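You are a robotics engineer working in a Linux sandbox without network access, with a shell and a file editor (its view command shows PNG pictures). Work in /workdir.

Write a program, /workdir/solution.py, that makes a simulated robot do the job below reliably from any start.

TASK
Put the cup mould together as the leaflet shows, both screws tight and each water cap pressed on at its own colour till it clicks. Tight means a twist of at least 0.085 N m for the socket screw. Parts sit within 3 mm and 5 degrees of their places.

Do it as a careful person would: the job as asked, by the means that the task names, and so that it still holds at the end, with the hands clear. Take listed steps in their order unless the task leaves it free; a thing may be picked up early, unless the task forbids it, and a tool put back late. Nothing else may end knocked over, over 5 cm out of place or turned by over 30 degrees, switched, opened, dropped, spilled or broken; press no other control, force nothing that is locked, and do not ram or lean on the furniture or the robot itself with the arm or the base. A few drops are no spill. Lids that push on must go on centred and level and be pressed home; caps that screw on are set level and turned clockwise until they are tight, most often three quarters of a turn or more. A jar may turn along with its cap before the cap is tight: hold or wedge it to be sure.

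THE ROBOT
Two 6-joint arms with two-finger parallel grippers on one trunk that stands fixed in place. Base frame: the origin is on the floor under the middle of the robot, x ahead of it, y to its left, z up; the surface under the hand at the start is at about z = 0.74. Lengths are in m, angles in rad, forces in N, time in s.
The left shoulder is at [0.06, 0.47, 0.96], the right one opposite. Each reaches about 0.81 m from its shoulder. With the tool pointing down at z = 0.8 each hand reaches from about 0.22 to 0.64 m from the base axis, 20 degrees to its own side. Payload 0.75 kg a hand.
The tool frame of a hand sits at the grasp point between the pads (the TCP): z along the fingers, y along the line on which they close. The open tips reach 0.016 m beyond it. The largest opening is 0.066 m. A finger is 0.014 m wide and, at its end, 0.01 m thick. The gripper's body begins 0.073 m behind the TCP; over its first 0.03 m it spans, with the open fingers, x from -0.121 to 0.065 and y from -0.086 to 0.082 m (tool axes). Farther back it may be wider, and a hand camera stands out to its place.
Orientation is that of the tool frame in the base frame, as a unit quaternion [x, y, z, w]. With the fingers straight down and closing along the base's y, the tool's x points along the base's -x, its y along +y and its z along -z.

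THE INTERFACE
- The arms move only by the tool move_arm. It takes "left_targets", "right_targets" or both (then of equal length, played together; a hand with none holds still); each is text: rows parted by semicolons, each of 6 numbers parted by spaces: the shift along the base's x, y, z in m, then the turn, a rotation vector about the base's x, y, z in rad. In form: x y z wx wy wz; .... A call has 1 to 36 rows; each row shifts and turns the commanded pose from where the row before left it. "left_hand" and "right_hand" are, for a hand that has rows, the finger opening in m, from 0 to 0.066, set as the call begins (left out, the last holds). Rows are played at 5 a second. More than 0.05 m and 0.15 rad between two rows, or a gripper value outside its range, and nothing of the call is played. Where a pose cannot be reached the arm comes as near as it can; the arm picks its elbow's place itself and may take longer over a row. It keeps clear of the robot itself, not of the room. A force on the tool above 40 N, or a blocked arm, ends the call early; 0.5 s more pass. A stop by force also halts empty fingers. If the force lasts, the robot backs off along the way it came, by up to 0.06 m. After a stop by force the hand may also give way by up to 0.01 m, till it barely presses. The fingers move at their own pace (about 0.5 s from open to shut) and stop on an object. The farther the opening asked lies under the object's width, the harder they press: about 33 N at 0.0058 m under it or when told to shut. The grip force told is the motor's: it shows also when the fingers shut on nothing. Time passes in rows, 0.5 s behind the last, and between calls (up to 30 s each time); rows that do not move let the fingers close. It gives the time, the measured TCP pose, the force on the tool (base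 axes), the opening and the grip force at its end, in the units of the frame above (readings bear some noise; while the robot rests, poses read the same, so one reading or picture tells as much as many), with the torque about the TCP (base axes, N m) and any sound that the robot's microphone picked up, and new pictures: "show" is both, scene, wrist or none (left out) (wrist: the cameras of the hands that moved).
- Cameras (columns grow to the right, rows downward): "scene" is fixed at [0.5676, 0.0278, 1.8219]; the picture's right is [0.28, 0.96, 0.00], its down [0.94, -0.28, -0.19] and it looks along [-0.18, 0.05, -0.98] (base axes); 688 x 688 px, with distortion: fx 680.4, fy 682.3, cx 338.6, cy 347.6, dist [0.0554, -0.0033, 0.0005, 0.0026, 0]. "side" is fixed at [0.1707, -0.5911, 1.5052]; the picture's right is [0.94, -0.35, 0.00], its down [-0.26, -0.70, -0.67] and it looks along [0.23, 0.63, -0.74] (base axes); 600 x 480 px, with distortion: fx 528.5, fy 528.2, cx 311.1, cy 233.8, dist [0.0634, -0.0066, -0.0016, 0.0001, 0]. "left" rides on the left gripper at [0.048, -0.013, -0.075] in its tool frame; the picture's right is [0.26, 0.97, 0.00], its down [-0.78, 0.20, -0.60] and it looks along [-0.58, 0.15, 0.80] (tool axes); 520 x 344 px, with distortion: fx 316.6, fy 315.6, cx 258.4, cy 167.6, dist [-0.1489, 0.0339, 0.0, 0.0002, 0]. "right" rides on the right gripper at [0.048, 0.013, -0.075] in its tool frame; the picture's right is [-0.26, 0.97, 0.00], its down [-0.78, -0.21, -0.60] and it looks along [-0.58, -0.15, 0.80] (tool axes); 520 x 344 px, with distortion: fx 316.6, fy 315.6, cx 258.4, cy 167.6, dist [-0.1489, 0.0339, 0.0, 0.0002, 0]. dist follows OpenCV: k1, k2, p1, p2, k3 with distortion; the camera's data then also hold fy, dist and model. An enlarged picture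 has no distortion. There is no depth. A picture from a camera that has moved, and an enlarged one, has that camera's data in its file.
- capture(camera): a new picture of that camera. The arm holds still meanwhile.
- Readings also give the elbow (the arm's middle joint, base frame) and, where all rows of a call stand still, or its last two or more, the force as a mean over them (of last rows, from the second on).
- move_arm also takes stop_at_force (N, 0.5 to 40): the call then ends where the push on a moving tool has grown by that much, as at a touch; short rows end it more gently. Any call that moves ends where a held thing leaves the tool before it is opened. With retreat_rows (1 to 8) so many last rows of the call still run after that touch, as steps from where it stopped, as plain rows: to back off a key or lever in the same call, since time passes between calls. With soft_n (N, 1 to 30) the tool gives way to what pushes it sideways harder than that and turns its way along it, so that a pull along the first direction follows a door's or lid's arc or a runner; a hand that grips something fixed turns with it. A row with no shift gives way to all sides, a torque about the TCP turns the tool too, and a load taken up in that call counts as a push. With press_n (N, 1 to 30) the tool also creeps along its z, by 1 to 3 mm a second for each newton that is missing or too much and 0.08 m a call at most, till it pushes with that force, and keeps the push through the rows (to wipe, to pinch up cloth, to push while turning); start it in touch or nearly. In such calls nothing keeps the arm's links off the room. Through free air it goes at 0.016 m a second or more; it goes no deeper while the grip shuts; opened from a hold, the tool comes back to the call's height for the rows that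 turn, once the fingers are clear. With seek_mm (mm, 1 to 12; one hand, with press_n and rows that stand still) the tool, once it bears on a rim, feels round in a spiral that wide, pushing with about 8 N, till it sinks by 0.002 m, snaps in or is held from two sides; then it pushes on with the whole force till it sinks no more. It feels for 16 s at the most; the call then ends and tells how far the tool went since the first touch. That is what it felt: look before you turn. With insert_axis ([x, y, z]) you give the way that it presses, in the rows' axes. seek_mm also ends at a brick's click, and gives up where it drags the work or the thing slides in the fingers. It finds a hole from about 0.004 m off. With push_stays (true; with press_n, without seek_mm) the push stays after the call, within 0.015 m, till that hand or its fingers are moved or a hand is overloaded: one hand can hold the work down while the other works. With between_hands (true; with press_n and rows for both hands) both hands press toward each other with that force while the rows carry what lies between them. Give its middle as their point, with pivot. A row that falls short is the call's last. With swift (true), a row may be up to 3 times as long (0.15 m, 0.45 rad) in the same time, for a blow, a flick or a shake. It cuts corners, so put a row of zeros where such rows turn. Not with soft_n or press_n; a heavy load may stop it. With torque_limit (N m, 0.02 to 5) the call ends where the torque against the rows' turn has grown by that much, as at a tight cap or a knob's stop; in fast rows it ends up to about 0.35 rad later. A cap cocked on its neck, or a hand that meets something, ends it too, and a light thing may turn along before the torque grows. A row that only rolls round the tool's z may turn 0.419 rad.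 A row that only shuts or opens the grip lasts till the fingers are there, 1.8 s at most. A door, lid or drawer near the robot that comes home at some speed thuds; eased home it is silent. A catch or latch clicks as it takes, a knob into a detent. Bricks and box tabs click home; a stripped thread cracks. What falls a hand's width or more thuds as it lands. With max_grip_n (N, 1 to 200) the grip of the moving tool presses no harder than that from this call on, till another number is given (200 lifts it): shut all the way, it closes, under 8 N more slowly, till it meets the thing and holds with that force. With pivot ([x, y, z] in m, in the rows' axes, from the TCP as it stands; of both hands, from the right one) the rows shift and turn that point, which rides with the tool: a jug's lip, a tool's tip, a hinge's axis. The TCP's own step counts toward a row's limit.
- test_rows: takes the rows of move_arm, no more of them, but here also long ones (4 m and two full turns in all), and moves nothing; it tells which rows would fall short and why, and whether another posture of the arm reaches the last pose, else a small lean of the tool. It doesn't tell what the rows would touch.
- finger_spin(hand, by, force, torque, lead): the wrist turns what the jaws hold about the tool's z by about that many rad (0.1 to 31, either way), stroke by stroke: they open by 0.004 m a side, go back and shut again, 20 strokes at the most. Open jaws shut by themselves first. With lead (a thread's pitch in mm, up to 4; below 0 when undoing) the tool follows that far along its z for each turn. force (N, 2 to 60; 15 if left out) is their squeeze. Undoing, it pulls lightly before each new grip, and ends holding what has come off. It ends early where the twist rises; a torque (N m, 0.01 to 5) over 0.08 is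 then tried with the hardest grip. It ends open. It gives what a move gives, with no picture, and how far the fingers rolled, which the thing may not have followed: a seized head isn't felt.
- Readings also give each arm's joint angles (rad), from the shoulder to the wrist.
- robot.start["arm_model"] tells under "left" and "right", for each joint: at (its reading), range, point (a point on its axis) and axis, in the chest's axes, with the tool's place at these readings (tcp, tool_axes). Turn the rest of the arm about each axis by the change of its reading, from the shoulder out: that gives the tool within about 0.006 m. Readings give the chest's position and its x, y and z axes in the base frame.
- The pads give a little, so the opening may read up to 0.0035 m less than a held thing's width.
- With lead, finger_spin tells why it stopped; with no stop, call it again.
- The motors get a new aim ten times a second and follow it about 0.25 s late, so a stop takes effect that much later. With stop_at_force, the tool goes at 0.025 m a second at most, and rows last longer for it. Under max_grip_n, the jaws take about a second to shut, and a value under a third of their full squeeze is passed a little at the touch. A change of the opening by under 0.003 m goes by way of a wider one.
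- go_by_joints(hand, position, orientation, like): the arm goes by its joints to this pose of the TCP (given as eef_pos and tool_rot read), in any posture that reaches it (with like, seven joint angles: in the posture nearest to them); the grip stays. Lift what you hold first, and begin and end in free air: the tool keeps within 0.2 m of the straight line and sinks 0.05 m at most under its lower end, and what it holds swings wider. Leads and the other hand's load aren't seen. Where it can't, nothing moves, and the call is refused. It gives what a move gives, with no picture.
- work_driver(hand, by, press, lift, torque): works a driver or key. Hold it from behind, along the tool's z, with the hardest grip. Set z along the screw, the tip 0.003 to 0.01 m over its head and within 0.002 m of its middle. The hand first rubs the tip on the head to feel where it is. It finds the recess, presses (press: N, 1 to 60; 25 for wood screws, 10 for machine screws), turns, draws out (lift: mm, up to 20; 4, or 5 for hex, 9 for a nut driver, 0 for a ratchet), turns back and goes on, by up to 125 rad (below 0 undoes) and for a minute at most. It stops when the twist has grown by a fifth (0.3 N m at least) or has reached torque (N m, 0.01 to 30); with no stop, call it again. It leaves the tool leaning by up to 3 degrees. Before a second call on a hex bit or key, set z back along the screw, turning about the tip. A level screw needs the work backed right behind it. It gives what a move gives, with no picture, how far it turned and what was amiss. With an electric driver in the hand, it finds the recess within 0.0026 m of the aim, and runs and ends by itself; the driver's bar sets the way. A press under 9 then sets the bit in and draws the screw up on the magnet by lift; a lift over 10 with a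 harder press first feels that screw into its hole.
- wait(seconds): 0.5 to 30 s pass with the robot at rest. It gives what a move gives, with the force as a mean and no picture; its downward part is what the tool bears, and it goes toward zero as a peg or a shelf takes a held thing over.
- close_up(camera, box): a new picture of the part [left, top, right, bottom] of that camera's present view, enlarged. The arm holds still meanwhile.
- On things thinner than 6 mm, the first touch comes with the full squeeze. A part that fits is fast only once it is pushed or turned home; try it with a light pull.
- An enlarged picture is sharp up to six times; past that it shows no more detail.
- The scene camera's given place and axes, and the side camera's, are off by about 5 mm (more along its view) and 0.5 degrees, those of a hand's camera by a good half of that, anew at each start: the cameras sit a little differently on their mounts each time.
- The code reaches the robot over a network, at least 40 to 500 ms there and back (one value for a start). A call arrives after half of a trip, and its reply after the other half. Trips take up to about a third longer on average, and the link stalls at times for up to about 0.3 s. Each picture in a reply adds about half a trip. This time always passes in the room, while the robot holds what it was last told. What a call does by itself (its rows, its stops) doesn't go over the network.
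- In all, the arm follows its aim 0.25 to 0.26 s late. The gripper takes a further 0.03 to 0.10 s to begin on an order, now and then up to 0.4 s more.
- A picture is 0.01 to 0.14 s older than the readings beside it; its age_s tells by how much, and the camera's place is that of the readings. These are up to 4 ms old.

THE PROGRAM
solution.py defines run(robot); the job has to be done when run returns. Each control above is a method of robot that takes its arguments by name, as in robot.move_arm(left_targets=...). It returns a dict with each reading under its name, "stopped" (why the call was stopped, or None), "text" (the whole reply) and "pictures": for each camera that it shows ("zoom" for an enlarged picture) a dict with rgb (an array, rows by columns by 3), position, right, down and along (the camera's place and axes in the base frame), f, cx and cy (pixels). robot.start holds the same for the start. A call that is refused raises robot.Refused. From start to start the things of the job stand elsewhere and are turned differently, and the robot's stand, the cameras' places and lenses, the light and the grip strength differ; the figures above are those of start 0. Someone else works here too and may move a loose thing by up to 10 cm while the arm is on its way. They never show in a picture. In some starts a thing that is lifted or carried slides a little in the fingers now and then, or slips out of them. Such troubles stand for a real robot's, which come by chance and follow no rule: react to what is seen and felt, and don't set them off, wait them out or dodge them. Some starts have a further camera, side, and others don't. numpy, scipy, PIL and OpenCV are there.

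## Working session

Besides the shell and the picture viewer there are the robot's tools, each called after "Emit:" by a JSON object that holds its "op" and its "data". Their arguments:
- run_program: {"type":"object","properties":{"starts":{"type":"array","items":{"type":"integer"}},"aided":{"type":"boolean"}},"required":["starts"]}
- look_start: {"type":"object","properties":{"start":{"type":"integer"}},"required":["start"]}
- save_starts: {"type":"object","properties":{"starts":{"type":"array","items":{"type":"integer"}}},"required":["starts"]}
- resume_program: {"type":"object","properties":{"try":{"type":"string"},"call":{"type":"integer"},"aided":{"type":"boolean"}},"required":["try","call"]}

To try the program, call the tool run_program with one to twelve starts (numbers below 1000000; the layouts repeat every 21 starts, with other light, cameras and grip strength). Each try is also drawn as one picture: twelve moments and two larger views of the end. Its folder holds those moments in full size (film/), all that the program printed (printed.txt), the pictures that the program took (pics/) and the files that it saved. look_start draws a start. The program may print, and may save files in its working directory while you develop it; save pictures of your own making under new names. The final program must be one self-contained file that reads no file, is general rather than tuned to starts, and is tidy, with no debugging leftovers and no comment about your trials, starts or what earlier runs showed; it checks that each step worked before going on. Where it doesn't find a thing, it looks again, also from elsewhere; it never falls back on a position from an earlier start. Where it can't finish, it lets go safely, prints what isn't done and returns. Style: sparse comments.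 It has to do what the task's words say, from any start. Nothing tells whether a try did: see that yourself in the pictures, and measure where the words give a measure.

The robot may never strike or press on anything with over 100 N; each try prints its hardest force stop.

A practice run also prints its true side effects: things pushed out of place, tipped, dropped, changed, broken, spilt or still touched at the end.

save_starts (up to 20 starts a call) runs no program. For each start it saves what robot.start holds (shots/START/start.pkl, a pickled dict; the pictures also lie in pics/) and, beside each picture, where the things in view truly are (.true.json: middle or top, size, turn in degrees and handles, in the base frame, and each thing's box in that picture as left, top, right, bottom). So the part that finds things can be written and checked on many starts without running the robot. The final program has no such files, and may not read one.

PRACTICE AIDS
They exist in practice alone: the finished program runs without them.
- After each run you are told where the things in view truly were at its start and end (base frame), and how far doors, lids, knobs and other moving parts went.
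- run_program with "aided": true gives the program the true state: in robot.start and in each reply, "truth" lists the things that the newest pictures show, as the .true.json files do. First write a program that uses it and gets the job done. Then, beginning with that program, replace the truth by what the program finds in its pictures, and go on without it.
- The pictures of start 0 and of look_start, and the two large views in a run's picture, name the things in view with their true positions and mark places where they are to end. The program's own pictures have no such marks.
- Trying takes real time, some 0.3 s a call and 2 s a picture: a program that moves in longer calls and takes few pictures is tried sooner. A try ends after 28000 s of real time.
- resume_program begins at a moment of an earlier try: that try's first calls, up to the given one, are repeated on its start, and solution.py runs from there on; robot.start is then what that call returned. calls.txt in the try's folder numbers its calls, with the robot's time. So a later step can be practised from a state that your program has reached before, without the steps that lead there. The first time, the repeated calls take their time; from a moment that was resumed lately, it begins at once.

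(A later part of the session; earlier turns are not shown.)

Emit:
{"op": "run_program", "data": {"starts": [84,163,102,91,96,97,99,89,85,86,93,104], "aided": false}}

```text
start 84: the program ran to its end; ended at 3114 s after 1350 calls; force stops 0; side effects: none; picture: runs/033_start84/film.png
truly, at the start (base frame, m): blue stripper plate middle [0.368, 0.351, 0.745], turned -122.0 degrees; thick cavity plate middle [0.489, 0.409, 0.754], turned 83.0 degrees; black runner plate middle [0.637, 0.32, 0.747], turned -10.0 degrees; guide pillar middle [0.597, 0.13, 0.779], turned -90.0 degrees; copper core middle [0.644, -0.021, 0.767], turned -69.0 degrees; brass stripper ring middle [0.417, -0.334, 0.745], turned -136.0 degrees; steel cavity insert middle [0.394, -0.19, 0.76], turned -135.0 degrees; guide pillar middle [0.597, 0.085, 0.779], turned -90.0 degrees; copper core middle [0.505, -0.291, 0.767], turned -154.0 degrees; brass stripper ring middle [0.35, -0.086, 0.745], turned -11.0 degrees; steel cavity insert middle [0.285, 0.012, 0.76], turned -11.0 degrees; sprue bush middle [0.436, 0.209, 0.753], turned 20.0 degrees; wide locating ring middle [0.363, 0.005, 0.746], turned 148.0 degrees; socket screw middle [0.578, 0.049, 0.752], turned -61.0 degrees; socket screw middle [0.55, 0.013, 0.752], turned -140.0 degrees; blue water cap middle [0.295, 0.174, 0.753], turned 72.0 degrees
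truly, at the end (base frame, m): blue stripper plate middle [0.46, 0.03, 0.777], turned 90.0 degrees; thick cavity plate middle [0.46, 0.03, 0.796], turned 89.0 degrees; black runner plate middle [0.459, 0.031, 0.817], turned -91.0 degrees; guide pillar middle [0.46, 0.102, 0.787], turned -102.0 degrees; copper core middle [0.46, 0.06, 0.779], turned -77.0 degrees; brass stripper ring middle [0.46, 0.0, 0.777], turned -51.0 degrees; steel cavity insert middle [0.459, 0.0, 0.802], turned -105.0 degrees; guide pillar middle [0.459, -0.042, 0.787], turned -125.0 degrees; copper core middle [0.46, 0.0, 0.779], turned -121.0 degrees; brass stripper ring middle [0.46, 0.06, 0.777], turned 4.0 degrees; steel cavity insert middle [0.46, 0.061, 0.802], turned 3.0 degrees; sprue bush middle [0.459, 0.03, 0.823], turned 9.0 degrees; wide locating ring middle [0.459, 0.03, 0.83], turned 140.0 degrees; socket screw middle [0.476, -0.027, 0.818], turned 171.0 degrees; socket screw middle [0.443, 0.087, 0.818], turned -177.0 degrees; blue water cap middle [0.424, 0.142, 0.766], turned 89.0 degrees
[505 p135 1206s 1915r 155c] NOTE pecks screw runner 2
[555 p148 1328s 2022r 166c] NOTE pecks screw runner 1
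[674 p164 1618s 2314r 174c] NOTE seated 1528.0
[803 p181 1924s 2580r 182c] NOTE seated 1532.0
[857 p197 2054s 2723r 200c] NOTE pecks key screw 2
[867 p197 2081s 2756r 200c] NOTE twist 0.4 44.0
[934 p214 2241s 2886r 213c] NOTE pecks key screw 3
[939 p214 2256s 2904r 213c] NOTE twist 0.35 24.0
[1079 p251 2535s 3102r 236c] NOTE pecks key holder 8
[1310 p310 3023s 3551r 270c] TROUBLE the blue cap does not go home
[1350 p320 3114s 3602r 276c] NOTE end

start 163: the program ran to its end; ended at 2706 s after 1297 calls; force stops 0; side effects: none; picture: runs/033_start163/film.png
truly, at the start (base frame, m): blue stripper plate middle [0.427, 0.342, 0.745], turned 101.0 degrees; thick cavity plate middle [0.484, 0.198, 0.754], turned -1.0 degrees; black runner plate middle [0.616, 0.42, 0.747], turned 107.0 degrees; guide pillar middle [0.597, 0.13, 0.779], turned -90.0 degrees; copper core middle [0.506, -0.229, 0.767], turned 92.0 degrees; brass stripper ring middle [0.471, -0.142, 0.745], turned 92.0 degrees; steel cavity insert middle [0.285, 0.019, 0.76], turned -77.0 degrees; guide pillar middle [0.597, 0.085, 0.779], turned -90.0 degrees; copper core middle [0.349, -0.026, 0.767], turned 49.0 degrees; brass stripper ring middle [0.53, -0.324, 0.745], turned -145.0 degrees; steel cavity insert middle [0.316, -0.225, 0.76], turned 90.0 degrees; sprue bush middle [0.41, 0.065, 0.765], turned 43.0 degrees; wide locating ring middle [0.327, -0.156, 0.746], turned 6.0 degrees; socket screw middle [0.618, 0.022, 0.752], turned 158.0 degrees; socket screw middle [0.553, 0.037, 0.752], turned 151.0 degrees; blue water cap middle [0.363, 0.172, 0.753], turned 168.0 degrees
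truly, at the end (base frame, m): blue stripper plate middle [0.46, 0.03, 0.777], turned 90.0 degrees; thick cavity plate middle [0.459, 0.03, 0.796], turned -90.0 degrees; black runner plate middle [0.458, 0.031, 0.817], turned 90.0 degrees; guide pillar middle [0.459, 0.102, 0.787], turned -102.0 degrees; copper core middle [0.46, 0.0, 0.779], turned 113.0 degrees; brass stripper ring middle [0.46, 0.06, 0.777], turned 69.0 degrees; steel cavity insert middle [0.459, 0.06, 0.802], turned -68.0 degrees; guide pillar middle [0.459, -0.042, 0.787], turned -124.0 degrees; copper core middle [0.46, 0.06, 0.779], turned 55.0 degrees; brass stripper ring middle [0.46, 0.0, 0.777], turned -109.0 degrees; steel cavity insert middle [0.459, 0.0, 0.802], turned 150.0 degrees; sprue bush middle [0.458, 0.031, 0.823], turned -11.0 degrees; wide locating ring middle [0.458, 0.031, 0.83], turned 21.0 degrees; socket screw middle [0.476, -0.027, 0.818], turned 58.0 degrees; socket screw middle [0.442, 0.087, 0.818], turned 62.0 degrees; blue water cap middle [0.424, 0.142, 0.766], turned 161.0 degrees
[245 p69 556s 864r 104c] NOTE slow fit pillar 4
[318 p87 688s 1048r 117c] TROUBLE the screw is not where it was
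[334 p95 730s 1109r 130c] NOTE examined screw True 0.59 [0.5259 0.3955 0.7443] [-0.31 -0.94  0.11]
[600 p163 1240s 1949r 185c] NOTE pecks screw runner 5
[667 p182 1395s 2105r 201c] NOTE pecks screw runner 1
[791 p198 1660s 2377r 207c] NOTE seated 1528.0
[911 p215 1923s 2589r 216c] NOTE seated 1525.0
[1013 p243 2121s 2789r 243c] NOTE pecks key screw 5
[1016 p243 2130s 2800r 243c] NOTE twist 0.27 16.0
[1081 p260 2265s 2932r 257c] NOTE pecks key screw 3
[1085 p260 2277s 2946r 257c] NOTE twist 0.29 20.0
[1145 p277 2392s 3031r 268c] NOTE pecks key holder 3
[1297 p314 2706s 3240r 289c] NOTE end

start 102: the program ran to its end; ended at 2719 s after 1261 calls; force stops 0; side effects: none; picture: runs/033_start102/film.png
truly, at the start (base frame, m): blue stripper plate middle [0.378, 0.432, 0.745], turned -69.0 degrees; thick cavity plate middle [0.508, 0.463, 0.754], turned -95.0 degrees; black runner plate middle [0.68, 0.46, 0.747], turned 9.0 degrees; guide pillar middle [0.647, 0.23, 0.779], turned -90.0 degrees; copper core middle [0.432, 0.085, 0.767], turned 95.0 degrees; brass stripper ring middle [0.594, -0.04, 0.745], turned 88.0 degrees; steel cavity insert middle [0.499, -0.157, 0.76], turned -153.0 degrees; guide pillar middle [0.647, 0.185, 0.779], turned -90.0 degrees; copper core middle [0.381, -0.1, 0.767], turned 128.0 degrees; brass stripper ring middle [0.412, 0.011, 0.745], turned -33.0 degrees; steel cavity insert middle [0.449, -0.067, 0.76], turned -162.0 degrees; sprue bush middle [0.71, 0.317, 0.753], turned -117.0 degrees; wide locating ring middle [0.388, 0.261, 0.746], turned -100.0 degrees; socket screw middle [0.601, 0.187, 0.752], turned -41.0 degrees; socket screw middle [0.619, 0.092, 0.752], turned -45.0 degrees; blue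 water cap middle [0.484, 0.336, 0.753], turned 98.0 degrees
truly, at the end (base frame, m): blue stripper plate middle [0.51, 0.131, 0.777], turned -90.0 degrees; thick cavity plate middle [0.51, 0.131, 0.796], turned 89.0 degrees; black runner plate middle [0.51, 0.131, 0.817], turned -91.0 degrees; guide pillar middle [0.509, 0.058, 0.787], turned -125.0 degrees; copper core middle [0.51, 0.16, 0.779], turned 110.0 degrees; brass stripper ring middle [0.51, 0.1, 0.777], turned 135.0 degrees; steel cavity insert middle [0.509, 0.101, 0.802], turned 165.0 degrees; guide pillar middle [0.511, 0.202, 0.787], turned -102.0 degrees; copper core middle [0.51, 0.1, 0.779], turned 150.0 degrees; brass stripper ring middle [0.51, 0.161, 0.777], turned -13.0 degrees; steel cavity insert middle [0.51, 0.161, 0.802], turned -136.0 degrees; sprue bush middle [0.51, 0.131, 0.823], turned -141.0 degrees; wide locating ring middle [0.509, 0.131, 0.83], turned -112.0 degrees; socket screw middle [0.526, 0.073, 0.818], turned -39.0 degrees; socket screw middle [0.494, 0.188, 0.818], turned -91.0 degrees; blue water cap middle [0.474, 0.242, 0.766], turned 84.0 degrees
[137 p49 351s 559r 83c] NOTE examined ring True 0.68 [0.3988 0.0204 0.745 ] [0. 0. 1.]
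[185 p59 469s 695r 91c] TROUBLE the left arm was stopped: stopped in row 10 (left hand): the held thing left the tool; the commanded p
[199 p66 507s 759r 105c] NOTE examined ring True 0.69 [0.3993 0.0225 0.745 ] [0. 0. 1.]
[523 p146 1150s 1859r 166c] NOTE pecks screw runner 2
[565 p159 1248s 1949r 176c] NOTE pecks screw runner 1
[690 p177 1529s 2211r 184c] NOTE seated 1558.0
[837 p196 1829s 2446r 193c] NOTE seated 1502.0
[910 p216 1997s 2586r 208c] NOTE pecks key screw 2
[912 p216 2006s 2595r 208c] NOTE twist 0.29 12.0
[941 p225 2085s 2669r 217c] NOTE pecks key screw 1
[948 p225 2103s 2691r 218c] NOTE twist 0.29 32.0
[1003 p242 2229s 2788r 229c] NOTE pecks key holder 2
[1219 p298 2632s 3215r 255c] TROUBLE the blue cap does not go home
[1261 p308 2719s 3267r 261c] NOTE end

start 91: the program ran to its end; ended at 3408 s after 1393 calls; force stops 0; side effects: none; picture: runs/033_start91/film.png
truly, at the start (base frame, m): blue stripper plate middle [0.312, 0.375, 0.745], turned -60.0 degrees; thick cavity plate middle [0.445, 0.293, 0.754], turned -89.0 degrees; black runner plate middle [0.578, 0.314, 0.747], turned -123.0 degrees; guide pillar middle [0.547, 0.08, 0.779], turned -90.0 degrees; copper core middle [0.361, -0.2, 0.767], turned 19.0 degrees; brass stripper ring middle [0.438, -0.19, 0.745], turned 107.0 degrees; steel cavity insert middle [0.487, -0.017, 0.76], turned -28.0 degrees; guide pillar middle [0.547, 0.035, 0.779], turned -90.0 degrees; copper core middle [0.547, -0.164, 0.767], turned -42.0 degrees; brass stripper ring middle [0.353, -0.313, 0.745], turned -166.0 degrees; steel cavity insert middle [0.596, -0.31, 0.76], turned 24.0 degrees; sprue bush middle [0.419, -0.32, 0.753], turned 161.0 degrees; wide locating ring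 middle [0.253, -0.083, 0.746], turned -116.0 degrees; socket screw middle [0.564, -0.105, 0.76], turned -104.0 degrees; socket screw middle [0.497, -0.207, 0.752], turned 125.0 degrees; blue water cap middle [0.342, 0.13, 0.753], turned 154.0 degrees
truly, at the end (base frame, m): blue stripper plate middle [0.41, -0.02, 0.777], turned 90.0 degrees; thick cavity plate middle [0.41, -0.019, 0.796], turned -90.0 degrees; black runner plate middle [0.41, -0.018, 0.817], turned 90.0 degrees; guide pillar middle [0.41, 0.053, 0.787], turned -102.0 degrees; copper core middle [0.41, -0.05, 0.779], turned 35.0 degrees; brass stripper ring middle [0.41, 0.01, 0.777], turned 98.0 degrees; steel cavity insert middle [0.41, 0.011, 0.802], turned -3.0 degrees; guide pillar middle [0.41, -0.091, 0.787], turned -124.0 degrees; copper core middle [0.41, 0.01, 0.779], turned -56.0 degrees; brass stripper ring middle [0.41, -0.05, 0.777], turned -142.0 degrees; steel cavity insert middle [0.41, -0.049, 0.802], turned 74.0 degrees; sprue bush middle [0.41, -0.018, 0.823], turned -168.0 degrees; wide locating ring middle [0.41, -0.018, 0.83], turned -41.0 degrees; socket screw middle [0.393, 0.038, 0.818], turned -49.0 degrees; socket screw middle [0.426, -0.076, 0.818], turned -105.0 degrees; blue water cap middle [0.374, 0.092, 0.766], turned 154.0 degrees
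[607 p172 1440s 2384r 219c] TROUBLE the screw is not where it was
[620 p179 1474s 2420r 235c] NOTE examined screw True 0.41 [ 0.4335 -0.2189  0.7443] [0.74 0.66 0.11]
[659 p191 1596s 2526r 249c] NOTE pecks screw runner 1
[685 p194 1698s 2684r 282c] TROUBLE the fingers missed the screw
[706 p208 1760s 2757r 304c] NOTE examined screw True 0.47 [ 0.4904 -0.3003  0.7443] [ 0.83 -0.55  0.11]
[814 p238 2001s 2997r 325c] NOTE pecks screw runner 4
[925 p252 2286s 3272r 332c] NOTE seated 1499.0
[1040 p269 2570s 3497r 341c] NOTE seated 1557.0
[1073 p281 2659s 3568r 352c] NOTE pecks key screw 1
[1081 p281 2680s 3591r 352c] NOTE twist 0.29 36.0
[1179 p306 2903s 3761r 374c] NOTE pecks key screw 5
[1187 p306 2924s 3781r 374c] NOTE twist 0.33 36.0
[1216 p315 2996s 3830r 382c] NOTE pecks key holder 1
[1393 p357 3408s 4061r 408c] NOTE end

start 96: the program ran to its end; ended at 3567 s after 1197 calls; force stops 0; side effects: none; picture: runs/033_start96/film.png
truly, at the start (base frame, m): blue stripper plate middle [0.342, 0.264, 0.745], turned 73.0 degrees; thick cavity plate middle [0.462, 0.247, 0.754], turned -79.0 degrees; black runner plate middle [0.623, 0.275, 0.747], turned -85.0 degrees; guide pillar middle [0.597, 0.08, 0.779], turned -90.0 degrees; copper core middle [0.481, -0.353, 0.767], turned 85.0 degrees; brass stripper ring middle [0.384, -0.191, 0.745], turned 77.0 degrees; steel cavity insert middle [0.471, -0.181, 0.76], turned -22.0 degrees; guide pillar middle [0.597, 0.035, 0.779], turned -90.0 degrees; copper core middle [0.657, -0.118, 0.767], turned 138.0 degrees; brass stripper ring middle [0.305, -0.198, 0.745], turned -114.0 degrees; steel cavity insert middle [0.399, -0.294, 0.76], turned -39.0 degrees; sprue bush middle [0.291,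 0.134, 0.753], turned 134.0 degrees; wide locating ring middle [0.333, 0.006, 0.746], turned -166.0 degrees; socket screw middle [0.662, -0.06, 0.752], turned 62.0 degrees; socket screw middle [0.571, -0.123, 0.752], turned 136.0 degrees; blue water cap middle [0.389, 0.145, 0.753], turned -173.0 degrees
truly, at the end (base frame, m): blue stripper plate middle [0.46, -0.02, 0.777], turned 90.0 degrees; thick cavity plate middle [0.46, -0.019, 0.796], turned -91.0 degrees; black runner plate middle [0.46, -0.019, 0.817], turned -91.0 degrees; guide pillar middle [0.461, 0.053, 0.787], turned -124.0 degrees; copper core middle [0.46, -0.05, 0.779], turned 115.0 degrees; brass stripper ring middle [0.461, 0.01, 0.777], turned 46.0 degrees; steel cavity insert middle [0.46, 0.011, 0.802], turned -15.0 degrees; guide pillar middle [0.46, -0.091, 0.787], turned -124.0 degrees; copper core middle [0.46, 0.01, 0.779], turned 159.0 degrees; brass stripper ring middle [0.46, -0.05, 0.777], turned -145.0 degrees; steel cavity insert middle [0.46, -0.049, 0.802], turned -93.0 degrees; sprue bush middle [0.291, 0.134, 0.753], turned 134.0 degrees; wide locating ring middle [0.333, 0.006, 0.746], turned -166.0 degrees; socket screw middle [0.444, 0.039, 0.822], turned 116.0 degrees; socket screw middle [0.476, -0.076, 0.822], turned -166.0 degrees; blue water cap middle [0.389, 0.145, 0.753], turned -173.0 degrees
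[987 p386 2759s 3570r 992c] NOTE examined screw True 0.3 [0.4356 0.0486 0.8268] [ 0.16 -0.91  0.37]
[1001 p393 2812s 3606r 1009c] NOTE examined screw True 0.17 [0.4975 0.093  0.7563] [-0.14  0.98  0.11]
[1024 p403 2905s 3671r 1040c] NOTE examined screw True 0.2 [0.5028 0.097  0.7563] [-0.97  0.2   0.11]
[1032 p406 2945s 3695r 1051c] TROUBLE the screw is not in sight
[1054 p420 3001s 3749r 1079c] NOTE examined screw True 0.21 [0.5016 0.1065 0.7563] [-0.78 -0.61  0.11]
[1063 p426 3033s 3776r 1094c] NOTE examined screw False 0.27 [0.4425 0.0326 0.8268] [-0.62  0.72  0.3 ]
[1092 p442 3152s 3886r 1163c] NOTE examined screw True 0.26 [0.4368 0.0416 0.8345] [-0.11 -0.69 -0.71]
[1123 p456 3276s 3974r 1210c] NOTE examined screw True 0.21 [0.4788 0.067  0.7707] [ 0.98 -0.04 -0.2 ]
[1129 p458 3310s 3992r 1217c] TROUBLE the screw is not in sight
[1151 p472 3366s 4045r 1244c] NOTE examined screw True 0.27 [ 0.4643 -0.0708  0.8372] [ 0.61 -0.32 -0.73]
[1161 p478 3398s 4071r 1257c] NOTE examined screw False 0.28 [0.4413 0.0493 0.8287] [-0.51 -0.86 -0.03]
[1192 p494 3530s 4180r 1319c] NOTE examined screw True 0.2 [0.4852 0.0508 0.7653] [-0.02 -0.99 -0.13]
^^^^^^^^^^^^^^^^^^^^^^
  File "solution.py", line 1340, in call
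    self.reading = control(**arguments)
                   ~~~~~~~^^^^^^^^^^^^^
  File "solution.py", line 1195, in f
    if time.time() - CALLS[2] > 4200: raise Late()
                                      ^^^^^^^^^^^^
<run_path>.Late

[1199 p496 3567s 4200r 1328c] NOTE end

start 97: the program ran to its end; ended at 2966 s after 1343 calls; force stops 0; side effects: none; picture: runs/033_start97/film.png
truly, at the start (base frame, m): blue stripper plate middle [0.401, 0.331, 0.745], turned 98.0 degrees; thick cavity plate middle [0.501, 0.523, 0.754], turned 88.0 degrees; black runner plate middle [0.677, 0.468, 0.747], turned -18.0 degrees; guide pillar middle [0.647, 0.23, 0.779], turned -90.0 degrees; copper core middle [0.636, -0.231, 0.767], turned 138.0 degrees; brass stripper ring middle [0.592, 0.12, 0.745], turned -49.0 degrees; steel cavity insert middle [0.343, -0.058, 0.76], turned 150.0 degrees; guide pillar middle [0.647, 0.185, 0.779], turned -90.0 degrees; copper core middle [0.353, -0.138, 0.767], turned -69.0 degrees; brass stripper ring middle [0.412, 0.017, 0.745], turned -59.0 degrees; steel cavity insert middle [0.414, -0.074, 0.76], turned 156.0 degrees; sprue bush middle [0.491, 0.353, 0.753], turned -124.0 degrees; wide locating ring middle [0.383, 0.152, 0.746], turned 123.0 degrees; socket screw middle [0.676, 0.151, 0.752], turned 176.0 degrees; socket screw middle [0.634, -0.032, 0.752], turned 138.0 degrees; blue water cap middle [0.33, 0.289, 0.753], turned 57.0 degrees
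truly, at the end (base frame, m): blue stripper plate middle [0.51, 0.13, 0.777], turned 90.0 degrees; thick cavity plate middle [0.51, 0.131, 0.796], turned -90.0 degrees; black runner plate middle [0.51, 0.13, 0.817], turned -90.0 degrees; guide pillar middle [0.51, 0.058, 0.787], turned -124.0 degrees; copper core middle [0.51, 0.1, 0.779], turned -161.0 degrees; brass stripper ring middle [0.51, 0.1, 0.777], turned -77.0 degrees; steel cavity insert middle [0.51, 0.161, 0.802], turned -180.0 degrees; guide pillar middle [0.51, 0.202, 0.787], turned -102.0 degrees; copper core middle [0.51, 0.16, 0.779], turned -16.0 degrees; brass stripper ring middle [0.51, 0.16, 0.777], turned -44.0 degrees; steel cavity insert middle [0.509, 0.1, 0.802], turned 168.0 degrees; sprue bush middle [0.51, 0.13, 0.823], turned -146.0 degrees; wide locating ring middle [0.51, 0.13, 0.83], turned 130.0 degrees; socket screw middle [0.527, 0.073, 0.818], turned 137.0 degrees; socket screw middle [0.493, 0.188, 0.818], turned -127.0 degrees; blue water cap middle [0.474, 0.242, 0.766], turned 41.0 degrees
[673 p169 1541s 2218r 172c] NOTE seated 1496.0
[824 p187 1861s 2480r 180c] NOTE seated 1498.0
[844 p189 1908s 2511r 183c] NOTE not settled [  4.5  -8.   -0.1 -10.1   2.4 -22.2]
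[863 p189 1939s 2525r 183c] NOTE not settled [  4.6  -6.9   1.    8.1  -2.4 -16.2]
[882 p189 1971s 2541r 183c] NOTE not settled [  4.4  -7.4  -0.4   7.6   0.6 -13.8]
[882 p189 1971s 2541r 183c] TROUBLE the fingers do not get round the part
[966 p216 2159s 2702r 200c] NOTE pecks key screw 2
[970 p216 2171s 2714r 200c] NOTE twist 0.29 20.0
[1028 p233 2305s 2820r 212c] NOTE pecks key screw 3
[1031 p233 2315s 2831r 212c] NOTE twist 0.29 16.0
[1078 p246 2429s 2916r 220c] NOTE pecks key holder 1
[1291 p300 2856s 3343r 249c] TROUBLE the blue cap does not go home
[1329 p311 2934s 3393r 255c] NOTE slow fit blue cap 4
[1343 p314 2965s 3415r 256c] NOTE end

start 99: the program ran to its end; ended at 2857 s after 1391 calls; force stops 1, the hardest at 40 N; side effects: none; picture: runs/033_start99/film.png
truly, at the start (base frame, m): blue stripper plate middle [0.32, 0.274, 0.745], turned 70.0 degrees; thick cavity plate middle [0.441, 0.26, 0.754], turned -84.0 degrees; black runner plate middle [0.671, 0.319, 0.747], turned -110.0 degrees; guide pillar middle [0.597, 0.08, 0.779], turned -90.0 degrees; copper core middle [0.439, -0.281, 0.767], turned -91.0 degrees; brass stripper ring middle [0.391, -0.196, 0.745], turned -110.0 degrees; steel cavity insert middle [0.301, -0.283, 0.76], turned -81.0 degrees; guide pillar middle [0.597, 0.035, 0.779], turned -90.0 degrees; copper core middle [0.48, -0.338, 0.767], turned -138.0 degrees; brass stripper ring middle [0.294, -0.143, 0.745], turned 23.0 degrees; steel cavity insert middle [0.521, -0.209, 0.76], turned 58.0 degrees; sprue bush middle [0.63, -0.15, 0.753], turned 38.0 degrees; wide locating ring middle [0.341, -0.061, 0.746], turned -177.0 degrees; socket screw middle [0.576, -0.096, 0.752], turned 151.0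 degrees; socket screw middle [0.537, -0.104, 0.752], turned 115.0 degrees; blue water cap middle [0.411, 0.126, 0.753], turned -98.0 degrees
truly, at the end (base frame, m): blue stripper plate middle [0.46, -0.02, 0.777], turned 90.0 degrees; thick cavity plate middle [0.459, -0.021, 0.796], turned -90.0 degrees; black runner plate middle [0.46, -0.021, 0.817], turned 90.0 degrees; guide pillar middle [0.46, 0.051, 0.787], turned -102.0 degrees; copper core middle [0.46, -0.05, 0.779], turned -76.0 degrees; brass stripper ring middle [0.46, -0.05, 0.777], turned -91.0 degrees; steel cavity insert middle [0.459, -0.05, 0.802], turned -105.0 degrees; guide pillar middle [0.459, -0.093, 0.787], turned -124.0 degrees; copper core middle [0.46, 0.01, 0.779], turned -126.0 degrees; brass stripper ring middle [0.46, 0.01, 0.777], turned 52.0 degrees; steel cavity insert middle [0.46, 0.01, 0.802], turned 75.0 degrees; sprue bush middle [0.46, -0.021, 0.823], turned 124.0 degrees; wide locating ring middle [0.46, -0.021, 0.83], turned -173.0 degrees; socket screw middle [0.442, 0.036, 0.818], turned -141.0 degrees; socket screw middle [0.476, -0.078, 0.818], turned 108.0 degrees; blue water cap middle [0.424, 0.092, 0.766], turned -54.0 degrees
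[175 p54 394s 647r 77c] TROUBLE the ring is not where it was
[190 p61 441s 732r 89c] NOTE examined ring True 0.66 [ 0.3505 -0.2413  0.745 ] [0. 0. 1.]
[733 p195 1435s 2459r 192c] NOTE pecks screw runner 14
[796 p212 1586s 2615r 209c] NOTE pecks screw runner 2
[924 p228 1861s 2893r 217c] NOTE seated 1533.0
[1023 p241 2090s 3068r 222c] NOTE seated 1497.0
[1126 p269 2300s 3234r 249c] NOTE pecks key screw 5
[1130 p269 2310s 3247r 249c] NOTE twist 0.31 20.0
[1187 p286 2437s 3352r 266c] NOTE pecks key screw 3
[1190 p286 2446s 3360r 266c] NOTE twist 0.31 16.0
[1232 p299 2532s 3418r 275c] NOTE pecks key holder 2
[1391 p336 2857s 3618r 297c] NOTE end

start 89: the program ran to its end; ended at 3083 s after 1303 calls; force stops 0; side effects: none; picture: runs/033_start89/film.png
truly, at the start (base frame, m): blue stripper plate middle [0.386, 0.541, 0.745], turned 99.0 degrees; thick cavity plate middle [0.504, 0.525, 0.754], turned 109.0 degrees; black runner plate middle [0.703, 0.518, 0.747], turned 79.0 degrees; guide pillar middle [0.647, 0.28, 0.779], turned -90.0 degrees; copper core middle [0.413, 0.205, 0.767], turned 102.0 degrees; brass stripper ring middle [0.409, 0.287, 0.745], turned -75.0 degrees; steel cavity insert middle [0.568, -0.244, 0.76], turned 109.0 degrees; guide pillar middle [0.647, 0.235, 0.779], turned -90.0 degrees; copper core middle [0.439, 0.071, 0.767], turned 117.0 degrees; brass stripper ring middle [0.478, -0.026, 0.745], turned -127.0 degrees; steel cavity insert middle [0.496, -0.101, 0.76], turned -112.0 degrees; sprue bush middle [0.464, 0.009, 0.753], turned 104.0 degrees; wide locating ring middle [0.352, 0.38, 0.746], turned 42.0 degrees; socket screw middle [0.612, 0.01, 0.752], turned -158.0 degrees; socket screw middle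 [0.552, -0.026, 0.752], turned 90.0 degrees; blue water cap middle [0.466, 0.394, 0.753], turned 55.0 degrees
truly, at the end (base frame, m): blue stripper plate middle [0.51, 0.179, 0.777], turned -90.0 degrees; thick cavity plate middle [0.51, 0.18, 0.796], turned 89.0 degrees; black runner plate middle [0.51, 0.18, 0.817], turned 89.0 degrees; guide pillar middle [0.51, 0.108, 0.787], turned -124.0 degrees; copper core middle [0.51, 0.15, 0.779], turned 111.0 degrees; brass stripper ring middle [0.51, 0.21, 0.777], turned -81.0 degrees; steel cavity insert middle [0.51, 0.15, 0.802], turned -137.0 degrees; guide pillar middle [0.511, 0.252, 0.787], turned -79.0 degrees; copper core middle [0.51, 0.21, 0.779], turned 122.0 degrees; brass stripper ring middle [0.51, 0.15, 0.777], turned -97.0 degrees; steel cavity insert middle [0.51, 0.21, 0.802], turned -46.0 degrees; sprue bush middle [0.51, 0.18, 0.823], turned 119.0 degrees; wide locating ring middle [0.511, 0.18, 0.83], turned 26.0 degrees; socket screw middle [0.494, 0.237, 0.818], turned -108.0 degrees; socket screw middle [0.526, 0.123, 0.818], turned 100.0 degrees; blue water cap middle [0.474, 0.292, 0.766], turned 16.0 degrees
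[420 p117 1005s 1518r 127c] TROUBLE the left arm was stopped: stopped in row 29 (left hand): the held thing left the tool; the commanded p
[468 p128 1116s 1787r 143c] NOTE not settled [ 1.  -0.1  4.4 -2.5 -3.2 -2.2]
[509 p138 1211s 1871r 151c] NOTE pecks screw runner 1
[571 p155 1357s 2026r 163c] NOTE pecks screw runner 2
[680 p169 1631s 2276r 170c] NOTE seated 1498.0
[769 p182 1862s 2437r 175c] NOTE seated 1502.0
[870 p210 2112s 2664r 200c] NOTE pecks key screw 4
[888 p210 2159s 2712r 200c] NOTE twist 0.21 76.0
[960 p231 2332s 2862r 214c] NOTE pecks key screw 4
[963 p231 2341s 2873r 214c] NOTE twist 0.31 16.0
[1035 p252 2501s 2984r 226c] NOTE pecks key holder 3
[1228 p305 2920s 3353r 255c] NOTE slow fit blue cap 5
[1257 p314 2977s 3449r 259c] TROUBLE the blue cap does not go home
[1303 p327 3083s 3511r 267c] NOTE end

start 85: the program ran to its end; ended at 2612 s after 1130 calls; force stops 0; side effects: none; picture: runs/033_start85/film.png
truly, at the start (base frame, m): blue stripper plate middle [0.345, 0.286, 0.745], turned 112.0 degrees; thick cavity plate middle [0.455, 0.277, 0.754], turned -87.0 degrees; black runner plate middle [0.641, 0.253, 0.747], turned -175.0 degrees; guide pillar middle [0.597, 0.08, 0.779], turned -90.0 degrees; copper core middle [0.505, -0.32, 0.767], turned 17.0 degrees; brass stripper ring middle [0.368, -0.195, 0.745], turned -41.0 degrees; steel cavity insert middle [0.355, -0.099, 0.76], turned 5.0 degrees; guide pillar middle [0.597, 0.035, 0.779], turned -90.0 degrees; copper core middle [0.532, -0.013, 0.767], turned 39.0 degrees; brass stripper ring middle [0.395, -0.274, 0.745], turned -132.0 degrees; steel cavity insert middle [0.248, -0.125, 0.76], turned 113.0 degrees; sprue bush middle [0.375, 0.006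, 0.753], turned -82.0 degrees; wide locating ring middle [0.546, 0.085, 0.746], turned -7.0 degrees; socket screw middle [0.66, -0.078, 0.752], turned -9.0 degrees; socket screw middle [0.541, -0.243, 0.752], turned -16.0 degrees; blue water cap middle [0.383, 0.115, 0.753], turned 118.0 degrees
truly, at the end (base frame, m): blue stripper plate middle [0.46, -0.02, 0.777], turned -90.0 degrees; thick cavity plate middle [0.46, -0.019, 0.796], turned -91.0 degrees; black runner plate middle [0.46, -0.018, 0.817], turned 89.0 degrees; guide pillar middle [0.46, 0.053, 0.787], turned -102.0 degrees; copper core middle [0.46, -0.05, 0.779], turned 47.0 degrees; brass stripper ring middle [0.46, 0.01, 0.777], turned 8.0 degrees; steel cavity insert middle [0.46, 0.012, 0.802], turned 16.0 degrees; guide pillar middle [0.46, -0.091, 0.787], turned -169.0 degrees; copper core middle [0.46, 0.01, 0.779], turned 21.0 degrees; brass stripper ring middle [0.46, -0.05, 0.777], turned -120.0 degrees; steel cavity insert middle [0.459, -0.049, 0.802], turned 174.0 degrees; sprue bush middle [0.46, -0.018, 0.823], turned -82.0 degrees; wide locating ring middle [0.46, -0.018, 0.83], turned -32.0 degrees; socket screw middle [0.444, 0.038, 0.818], turned -31.0 degrees; socket screw middle [0.476, -0.076, 0.818], turned -16.0 degrees; blue water cap middle [0.424, 0.092, 0.766], turned 95.0 degrees
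[293 p86 674s 1006r 102c] TROUBLE the pillar does not go in
[557 p151 1243s 1925r 153c] NOTE pecks screw runner 1
[598 p164 1350s 2021r 163c] NOTE pecks screw runner 1
[708 p178 1616s 2291r 171c] NOTE seated 1497.0
[806 p191 1863s 2486r 176c] NOTE seated 1496.0
[861 p207 1995s 2604r 191c] NOTE pecks key screw 2
[870 p207 2019s 2630r 191c] NOTE twist 0.39 40.0
[917 p220 2138s 2746r 204c] NOTE pecks key screw 2
[923 p220 2155s 2765r 204c] NOTE twist 0.32 28.0
[967 p233 2257s 2835r 212c] NOTE pecks key holder 2
[1130 p269 2612s 3073r 231c] NOTE end

start 86: the program ran to its end; ended at 2550 s after 1028 calls; force stops 0; side effects: none; picture: runs/033_start86/film.png
truly, at the start (base frame, m): blue stripper plate middle [0.28, 0.188, 0.745], turned -126.0 degrees; thick cavity plate middle [0.395, 0.244, 0.754], turned -90.0 degrees; black runner plate middle [0.523, 0.18, 0.747], turned 91.0 degrees; guide pillar middle [0.547, 0.03, 0.779], turned -90.0 degrees; copper core middle [0.568, -0.422, 0.767], turned -38.0 degrees; brass stripper ring middle [0.305, -0.435, 0.745], turned 146.0 degrees; steel cavity insert middle [0.299, -0.175, 0.76], turned 26.0 degrees; guide pillar middle [0.547, -0.015, 0.779], turned -90.0 degrees; copper core middle [0.486, -0.08, 0.767], turned -149.0 degrees; brass stripper ring middle [0.611, -0.106, 0.745], turned 89.0 degrees; steel cavity insert middle [0.291, -0.35, 0.76], turned 79.0 degrees; sprue bush middle [0.378, -0.296, 0.753], turned -166.0 degrees; wide locating ring middle [0.476, -0.477, 0.746], turned -97.0 degrees; socket screw middle [0.441, -0.24, 0.752], turned -78.0 degrees; socket screw middle [0.499, -0.283, 0.752], turned -34.0 degrees; blue water cap middle [0.276, 0.046, 0.753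], turned 91.0 degrees
truly, at the end (base frame, m): blue stripper plate middle [0.41, -0.07, 0.777], turned -90.0 degrees; thick cavity plate middle [0.41, -0.07, 0.796], turned -91.0 degrees; black runner plate middle [0.411, -0.07, 0.817], turned 90.0 degrees; guide pillar middle [0.41, 0.002, 0.787], turned -102.0 degrees; copper core middle [0.41, -0.1, 0.779], turned 31.0 degrees; brass stripper ring middle [0.41, -0.1, 0.777], turned -170.0 degrees; steel cavity insert middle [0.41, -0.04, 0.802], turned 45.0 degrees; guide pillar middle [0.41, -0.142, 0.787], turned -79.0 degrees; copper core middle [0.41, -0.04, 0.779], turned -141.0 degrees; brass stripper ring middle [0.41, -0.04, 0.777], turned 111.0 degrees; steel cavity insert middle [0.41, -0.1, 0.802], turned 103.0 degrees; sprue bush middle [0.411, -0.07, 0.823], turned -148.0 degrees; wide locating ring middle [0.411, -0.07, 0.83], turned -12.0 degrees; socket screw middle [0.427, -0.127, 0.818], turned -79.0 degrees; socket screw middle [0.394, -0.013, 0.818], turned -23.0 degrees; blue water cap middle [0.374, 0.042, 0.766], turned 76.0 degrees
[446 p123 1091s 1776r 145c] NOTE pecks screw runner 1
[488 p136 1196s 1858r 156c] NOTE pecks screw runner 1
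[589 p150 1460s 2119r 163c] NOTE seated 1498.0
[678 p163 1689s 2299r 168c] NOTE seated 1498.0
[732 p179 1819s 2398r 180c] NOTE pecks key screw 2
[738 p179 1836s 2413r 180c] NOTE twist 0.29 28.0
[786 p192 1966s 2552r 196c] NOTE pecks key screw 2
[790 p192 1980s 2565r 196c] NOTE twist 0.3 20.0
[835 p205 2087s 2652r 206c] NOTE pecks key holder 2
[875 p215 2183s 2716r 212c] TROUBLE the collar is not where it was
[893 p222 2246s 2751r 219c] NOTE examined collar True 0.76 [ 0.4098 -0.5228  0.746 ] [0. 0. 1.]
[1028 p257 2550s 2991r 235c] NOTE end

start 93: the program ran to its end; ended at 2646 s after 1171 calls; force stops 0; side effects: none; picture: runs/033_start93/film.png
truly, at the start (base frame, m): blue stripper plate middle [0.275, 0.321, 0.745], turned -91.0 degrees; thick cavity plate middle [0.489, 0.255, 0.754], turned -91.0 degrees; black runner plate middle [0.507, 0.412, 0.747], turned -169.0 degrees; guide pillar middle [0.597, 0.13, 0.779], turned -90.0 degrees; copper core middle [0.655, -0.152, 0.767], turned -140.0 degrees; brass stripper ring middle [0.544, -0.068, 0.745], turned 150.0 degrees; steel cavity insert middle [0.414, -0.253, 0.76], turned -169.0 degrees; guide pillar middle [0.597, 0.085, 0.779], turned -90.0 degrees; copper core middle [0.504, -0.137, 0.767], turned 92.0 degrees; brass stripper ring middle [0.378, -0.061, 0.745], turned 53.0 degrees; steel cavity insert middle [0.31, -0.037, 0.76], turned 73.0 degrees; sprue bush middle [0.391, -0.164, 0.753], turned -53.0 degrees; wide locating ring middle [0.531, -0.284, 0.746], turned 88.0 degrees; socket screw middle [0.656, -0.076, 0.752], turned -54.0 degrees; socket screw middle [0.485, -0.189, 0.752], turned 89.0 degrees; blue water cap middle [0.394, 0.229, 0.753], turned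 126.0 degrees
truly, at the end (base frame, m): blue stripper plate middle [0.46, 0.03, 0.777], turned -90.0 degrees; thick cavity plate middle [0.459, 0.029, 0.796], turned -90.0 degrees; black runner plate middle [0.46, 0.029, 0.817], turned 89.0 degrees; guide pillar middle [0.46, 0.101, 0.787], turned -102.0 degrees; copper core middle [0.46, 0.059, 0.779], turned -146.0 degrees; brass stripper ring middle [0.46, 0.0, 0.777], turned 178.0 degrees; steel cavity insert middle [0.459, 0.0, 0.802], turned -110.0 degrees; guide pillar middle [0.459, -0.042, 0.787], turned -124.0 degrees; copper core middle [0.46, 0.0, 0.779], turned 108.0 degrees; brass stripper ring middle [0.46, 0.06, 0.777], turned 23.0 degrees; steel cavity insert middle [0.459, 0.059, 0.802], turned 87.0 degrees; sprue bush middle [0.46, 0.028, 0.823], turned -76.0 degrees; wide locating ring middle [0.46, 0.028, 0.83], turned 154.0 degrees; socket screw middle [0.443, 0.086, 0.818], turned -60.0 degrees; socket screw middle [0.476, -0.028, 0.818], turned -64.0 degrees; blue water cap middle [0.424, 0.142, 0.766], turned 112.0 degrees
[504 p137 1138s 1853r 148c] NOTE pecks screw runner 2
[546 p150 1242s 1960r 159c] NOTE pecks screw runner 1
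[649 p164 1499s 2214r 166c] NOTE seated 1502.0
[828 p189 1875s 2556r 177c] NOTE seated 1651.0
[908 p213 2055s 2734r 202c] NOTE pecks key screw 4
[910 p213 2064s 2743r 202c] NOTE twist 0.31 12.0
[974 p230 2203s 2869r 213c] NOTE pecks key screw 3
[978 p230 2215s 2885r 213c] NOTE twist 0.28 20.0
[1021 p243 2312s 2960r 222c] NOTE pecks key holder 2
[1171 p279 2646s 3210r 243c] NOTE end

start 104: the program ran to its end; ended at 2828 s after 1290 calls; force stops 0; side effects: none; picture: runs/033_start104/film.png
truly, at the start (base frame, m): blue stripper plate middle [0.291, 0.357, 0.745], turned -115.0 degrees; thick cavity plate middle [0.434, 0.159, 0.754], turned 6.0 degrees; black runner plate middle [0.545, 0.328, 0.747], turned -122.0 degrees; guide pillar middle [0.547, 0.08, 0.779], turned -90.0 degrees; copper core middle [0.441, -0.19, 0.767], turned -151.0 degrees; brass stripper ring middle [0.263, -0.211, 0.745], turned 117.0 degrees; steel cavity insert middle [0.286, -0.357, 0.76], turned 157.0 degrees; guide pillar middle [0.547, 0.035, 0.779], turned -90.0 degrees; copper core middle [0.625, -0.081, 0.767], turned -97.0 degrees; brass stripper ring middle [0.336, -0.204, 0.745], turned -94.0 degrees; steel cavity insert middle [0.473, -0.398, 0.76], turned 11.0 degrees; sprue bush middle [0.601, 0.03, 0.753], turned -32.0 degrees; wide locating ring middle [0.274, -0.033, 0.746], turned 114.0 degrees; socket screw middle [0.497, -0.006, 0.752], turned 122.0 degrees; socket screw middle [0.494, -0.038, 0.752], turned -95.0 degrees; blue water cap middle [0.336, -0.07, 0.753], turned 20.0 degrees
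truly, at the end (base frame, m): blue stripper plate middle [0.41, -0.02, 0.777], turned -90.0 degrees; thick cavity plate middle [0.41, -0.02, 0.796], turned -91.0 degrees; black runner plate middle [0.41, -0.021, 0.817], turned 88.0 degrees; guide pillar middle [0.411, 0.052, 0.787], turned -101.0 degrees; copper core middle [0.41, -0.05, 0.779], turned -122.0 degrees; brass stripper ring middle [0.41, -0.05, 0.777], turned 178.0 degrees; steel cavity insert middle [0.41, -0.05, 0.802], turned 179.0 degrees; guide pillar middle [0.409, -0.092, 0.787], turned -102.0 degrees; copper core middle [0.41, 0.01, 0.779], turned -61.0 degrees; brass stripper ring middle [0.41, 0.01, 0.777], turned -104.0 degrees; steel cavity insert middle [0.411, 0.009, 0.802], turned 47.0 degrees; sprue bush middle [0.41, -0.021, 0.823], turned -73.0 degrees; wide locating ring middle [0.41, -0.022, 0.83], turned 180.0 degrees; socket screw middle [0.426, -0.078, 0.818], turned 128.0 degrees; socket screw middle [0.394, 0.037, 0.818], turned -162.0 degrees; blue water cap middle [0.374, 0.092, 0.766], turned -33.0 degrees
[91 p29 264s 451r 68c] TROUBLE the core is not where it was
[105 p36 299s 490r 77c] NOTE examined core True 0.65 [ 0.4739 -0.2347  0.767 ] [0. 0. 1.]
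[391 p111 868s 1292r 134c] NOTE slow fit insert 3
[546 p153 1199s 1895r 176c] NOTE pecks screw runner 4
[606 p170 1334s 2031r 192c] NOTE pecks screw runner 2
[725 p186 1609s 2303r 200c] NOTE seated 1528.0
[826 p199 1848s 2482r 205c] NOTE seated 1503.0
[881 p215 1980s 2617r 223c] NOTE pecks key screw 2
[887 p215 1995s 2633r 223c] NOTE twist 0.32 28.0
[919 p224 2080s 2722r 234c] NOTE pecks key screw 1
[925 p224 2096s 2739r 234c] NOTE twist 0.35 28.0
[953 p233 2160s 2786r 239c] NOTE pecks key holder 1
[1200 p298 2637s 3540r 270c] TROUBLE the red cap does not go home
[1290 p320 2828s 3652r 284c] NOTE end
```

```bash
cd /workdir; grep -n -E "TROUBLE|NOTE|placed screw|^\[[^]]*\] screw" runs/033_start96/log.txt | cut -c1-260 | head -40
```

```text
257:[195 p61 421s 691r 80c] NOTE slow fit pillar 4
382:[319 p90 654s 1015r 101c] TROUBLE the right arm was stopped: stopped in row 15 (right hand): the held thing left the tool; the commanded pose is now the measured one
414:[344 p105 733s 1158r 145c] NOTE examined insert True 0.58 [ 0.5436 -0.2723  0.759 ] [-0.6  0.8  0. ]
418:[346 p106 745s 1172r 148c] TROUBLE the insert is not where it was
428:[361 p113 790s 1240r 161c] NOTE examined insert True 0.53 [ 0.3154 -0.2473  0.76  ] [0. 0. 1.]
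534:[464 p137 998s 1730r 186c] screw right 15.0 [(np.float64(1.3), np.float64(0.0), 0.024, 0.055, 0.036, 0.0), (np.float64(1.5), np.float64(2.36), 0.024, 0.055, 0.025, 0.0)] [ 0.5636 -0.1212  0.74  ] [ 0.4696 -0.0752  0.81  ] True
584:[522 p153 1121s 1838r 199c] NOTE pecks screw runner 2
590:[529 p154 1143s 1884r 200c]    placed screw False 0.63 [-0.1  0.4 -1.3 -4.  -0.7 -0. ]
591:[530 p154 1146s 1887r 200c] screw right 46.0 [(np.float64(1.0), np.float64(0.92), 0.024, 0.055, 0.025, 0.0), (np.float64(2.1), np.float64(3.01), 0.024, 0.055, 0.025, 0.0)] [ 0.6543 -0.0581  0.74  ] [0.4355 0.0388 0.81  ] True
652:[598 p174 1275s 2012r 218c] NOTE pecks screw runner 3
655:[601 p174 1288s 2027r 218c] TROUBLE the right arm was stopped: stopped in row 2 (right hand): the held thing left the tool; the commanded pose is now the measured one
665:[614 p181 1320s 2065r 240c] NOTE examined screw True 0.36 [0.4372 0.0382 0.8342] [-0.08  0.63 -0.78]
666:[614 p181 1320s 2119r 293c] screw left -84.0 [(np.float64(1.6), np.float64(-3.01), 0.02, 0.055, 0.025, 0.0), (np.float64(1.2), np.float64(3.14), 0.02, 0.055, 0.025, 0.0)] [0.4381 0.0307 0.8436] [0.4273 0.2673 0.7429] False
669:[617 p182 1366s 2133r 294c] TROUBLE the screw is not where it was
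682:[630 p189 1398s 2166r 311c] NOTE examined screw True 0.39 [0.4309 0.0361 0.8378] [ 0.57  0.28 -0.77]
683:[630 p189 1398s 2214r 358c] screw left 84.0 [(np.float64(3.4), np.float64(-0.26), 0.02, 0.055, 0.025, 0.0), (np.float64(2.3), np.float64(0.0), 0.02, 0.055, 0.025, 0.0)] [0.4241 0.0328 0.8471] [0.4073 0.2527 0.7429] False
687:[632 p190 1435s 2226r 358c] TROUBLE the screw is not where it was
707:[656 p204 1496s 2281r 384c] NOTE examined screw True 0.24 [ 0.4679 -0.0813  0.8283] [0.12 0.99 0.11]
712:[665 p210 1526s 2308r 397c] NOTE examined screw False 0.29 [0.441  0.0407 0.8273] [-0.87  0.17  0.47]
724:[676 p217 1567s 2350r 418c] NOTE examined screw True 0.33 [ 0.4675 -0.081   0.832 ] [ 0.13  0.94 -0.31]
764:[702 p230 1671s 2446r 463c] NOTE examined screw True 0.4 [0.4368 0.0408 0.8338] [-0.12 -0.64 -0.76]
765:[702 p230 1671s 2598r 534c] screw right -84.0 [(np.float64(1.6), np.float64(3.14), 0.02, 0.055, 0.025, 0.0), (np.float64(1.2), np.float64(3.14), 0.02, 0.055, 0.025, 0.0)] [0.4383 0.0485 0.8429] [ 0.4273 -0.2673  0.7429] False
768:[707 p231 1721s 2617r 535c] TROUBLE the screw is not where it was
788:[729 p245 1783s 2704r 572c] NOTE examined screw True 0.33 [0.4352 0.0394 0.8314] [0.05 0.81 0.59]
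793:[739 p251 1818s 2734r 584c] NOTE examined screw False 0.25 [0.4348 0.03   0.8283] [0.12 0.99 0.11]
821:[758 p261 1891s 2805r 613c] NOTE examined screw True 0.24 [ 0.476  -0.1001  0.7563] [ 0.89 -0.44  0.11]
854:[781 p273 1979s 2892r 651c] NOTE examined screw True 0.36 [0.435  0.0422 0.8332] [0.19 0.68 0.71]
855:[781 p273 1979s 2893r 652c] screw left 8.0 [(np.float64(1.2), np.float64(-3.01), 0.024, 0.055, 0.025, 0.0), (np.float64(1.5), np.float64(0.65), 0.024, 0.055, 0.025, 0.0)] [0.4327 0.0341 0.8246] [0.4355 0.0388 0.81  ] True
858:[783 p274 1998s 2900r 652c] TROUBLE the screw is not where it was
878:[806 p288 2061s 2966r 682c] NOTE examined screw True 0.24 [0.4479 0.0474 0.8252] [-0.78 -0.59  0.18]
883:[815 p294 2094s 2995r 696c] NOTE examined screw False 0.27 [0.4479 0.0505 0.8253] [-0.72 -0.63  0.28]
929:[842 p308 2202s 3101r 747c] NOTE examined screw True 0.28 [0.4369 0.0402 0.8337] [-0.08 -0.65 -0.76]
943:[855 p316 2255s 3150r 773c] NOTE examined screw True 0.2 [0.4781 0.044  0.7563] [0.91 0.39 0.11]
974:[877 p326 2356s 3229r 811c] NOTE examined screw True 0.16 [0.4983 0.0716 0.7562] [-0.95 -0.02  0.31]
987:[887 p330 2407s 3266r 828c] TROUBLE the screw is not in sight
1007:[911 p344 2466s 3322r 856c] NOTE examined screw True 0.26 [ 0.474  -0.1091  0.7552] [ 1.    0.06 -0.05]
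1012:[921 p350 2502s 3354r 873c] NOTE examined screw False 0.26 [0.4461 0.0484 0.8271] [-0.72 -0.56  0.41]
1031:[934 p358 2555s 3401r 901c] NOTE examined screw True 0.24 [0.4352 0.0503 0.8283] [ 0.14 -0.98  0.11]
1053:[954 p368 2634s 3466r 936c] NOTE examined screw True 0.28 [ 0.4706 -0.0836  0.8283] [-0.12  0.99  0.11]
1082:[976 p379 2720s 3538r 975c] NOTE examined screw True 0.16 [ 0.4084 -0.1254  0.7563] [-0.99 -0.12  0.11]
```

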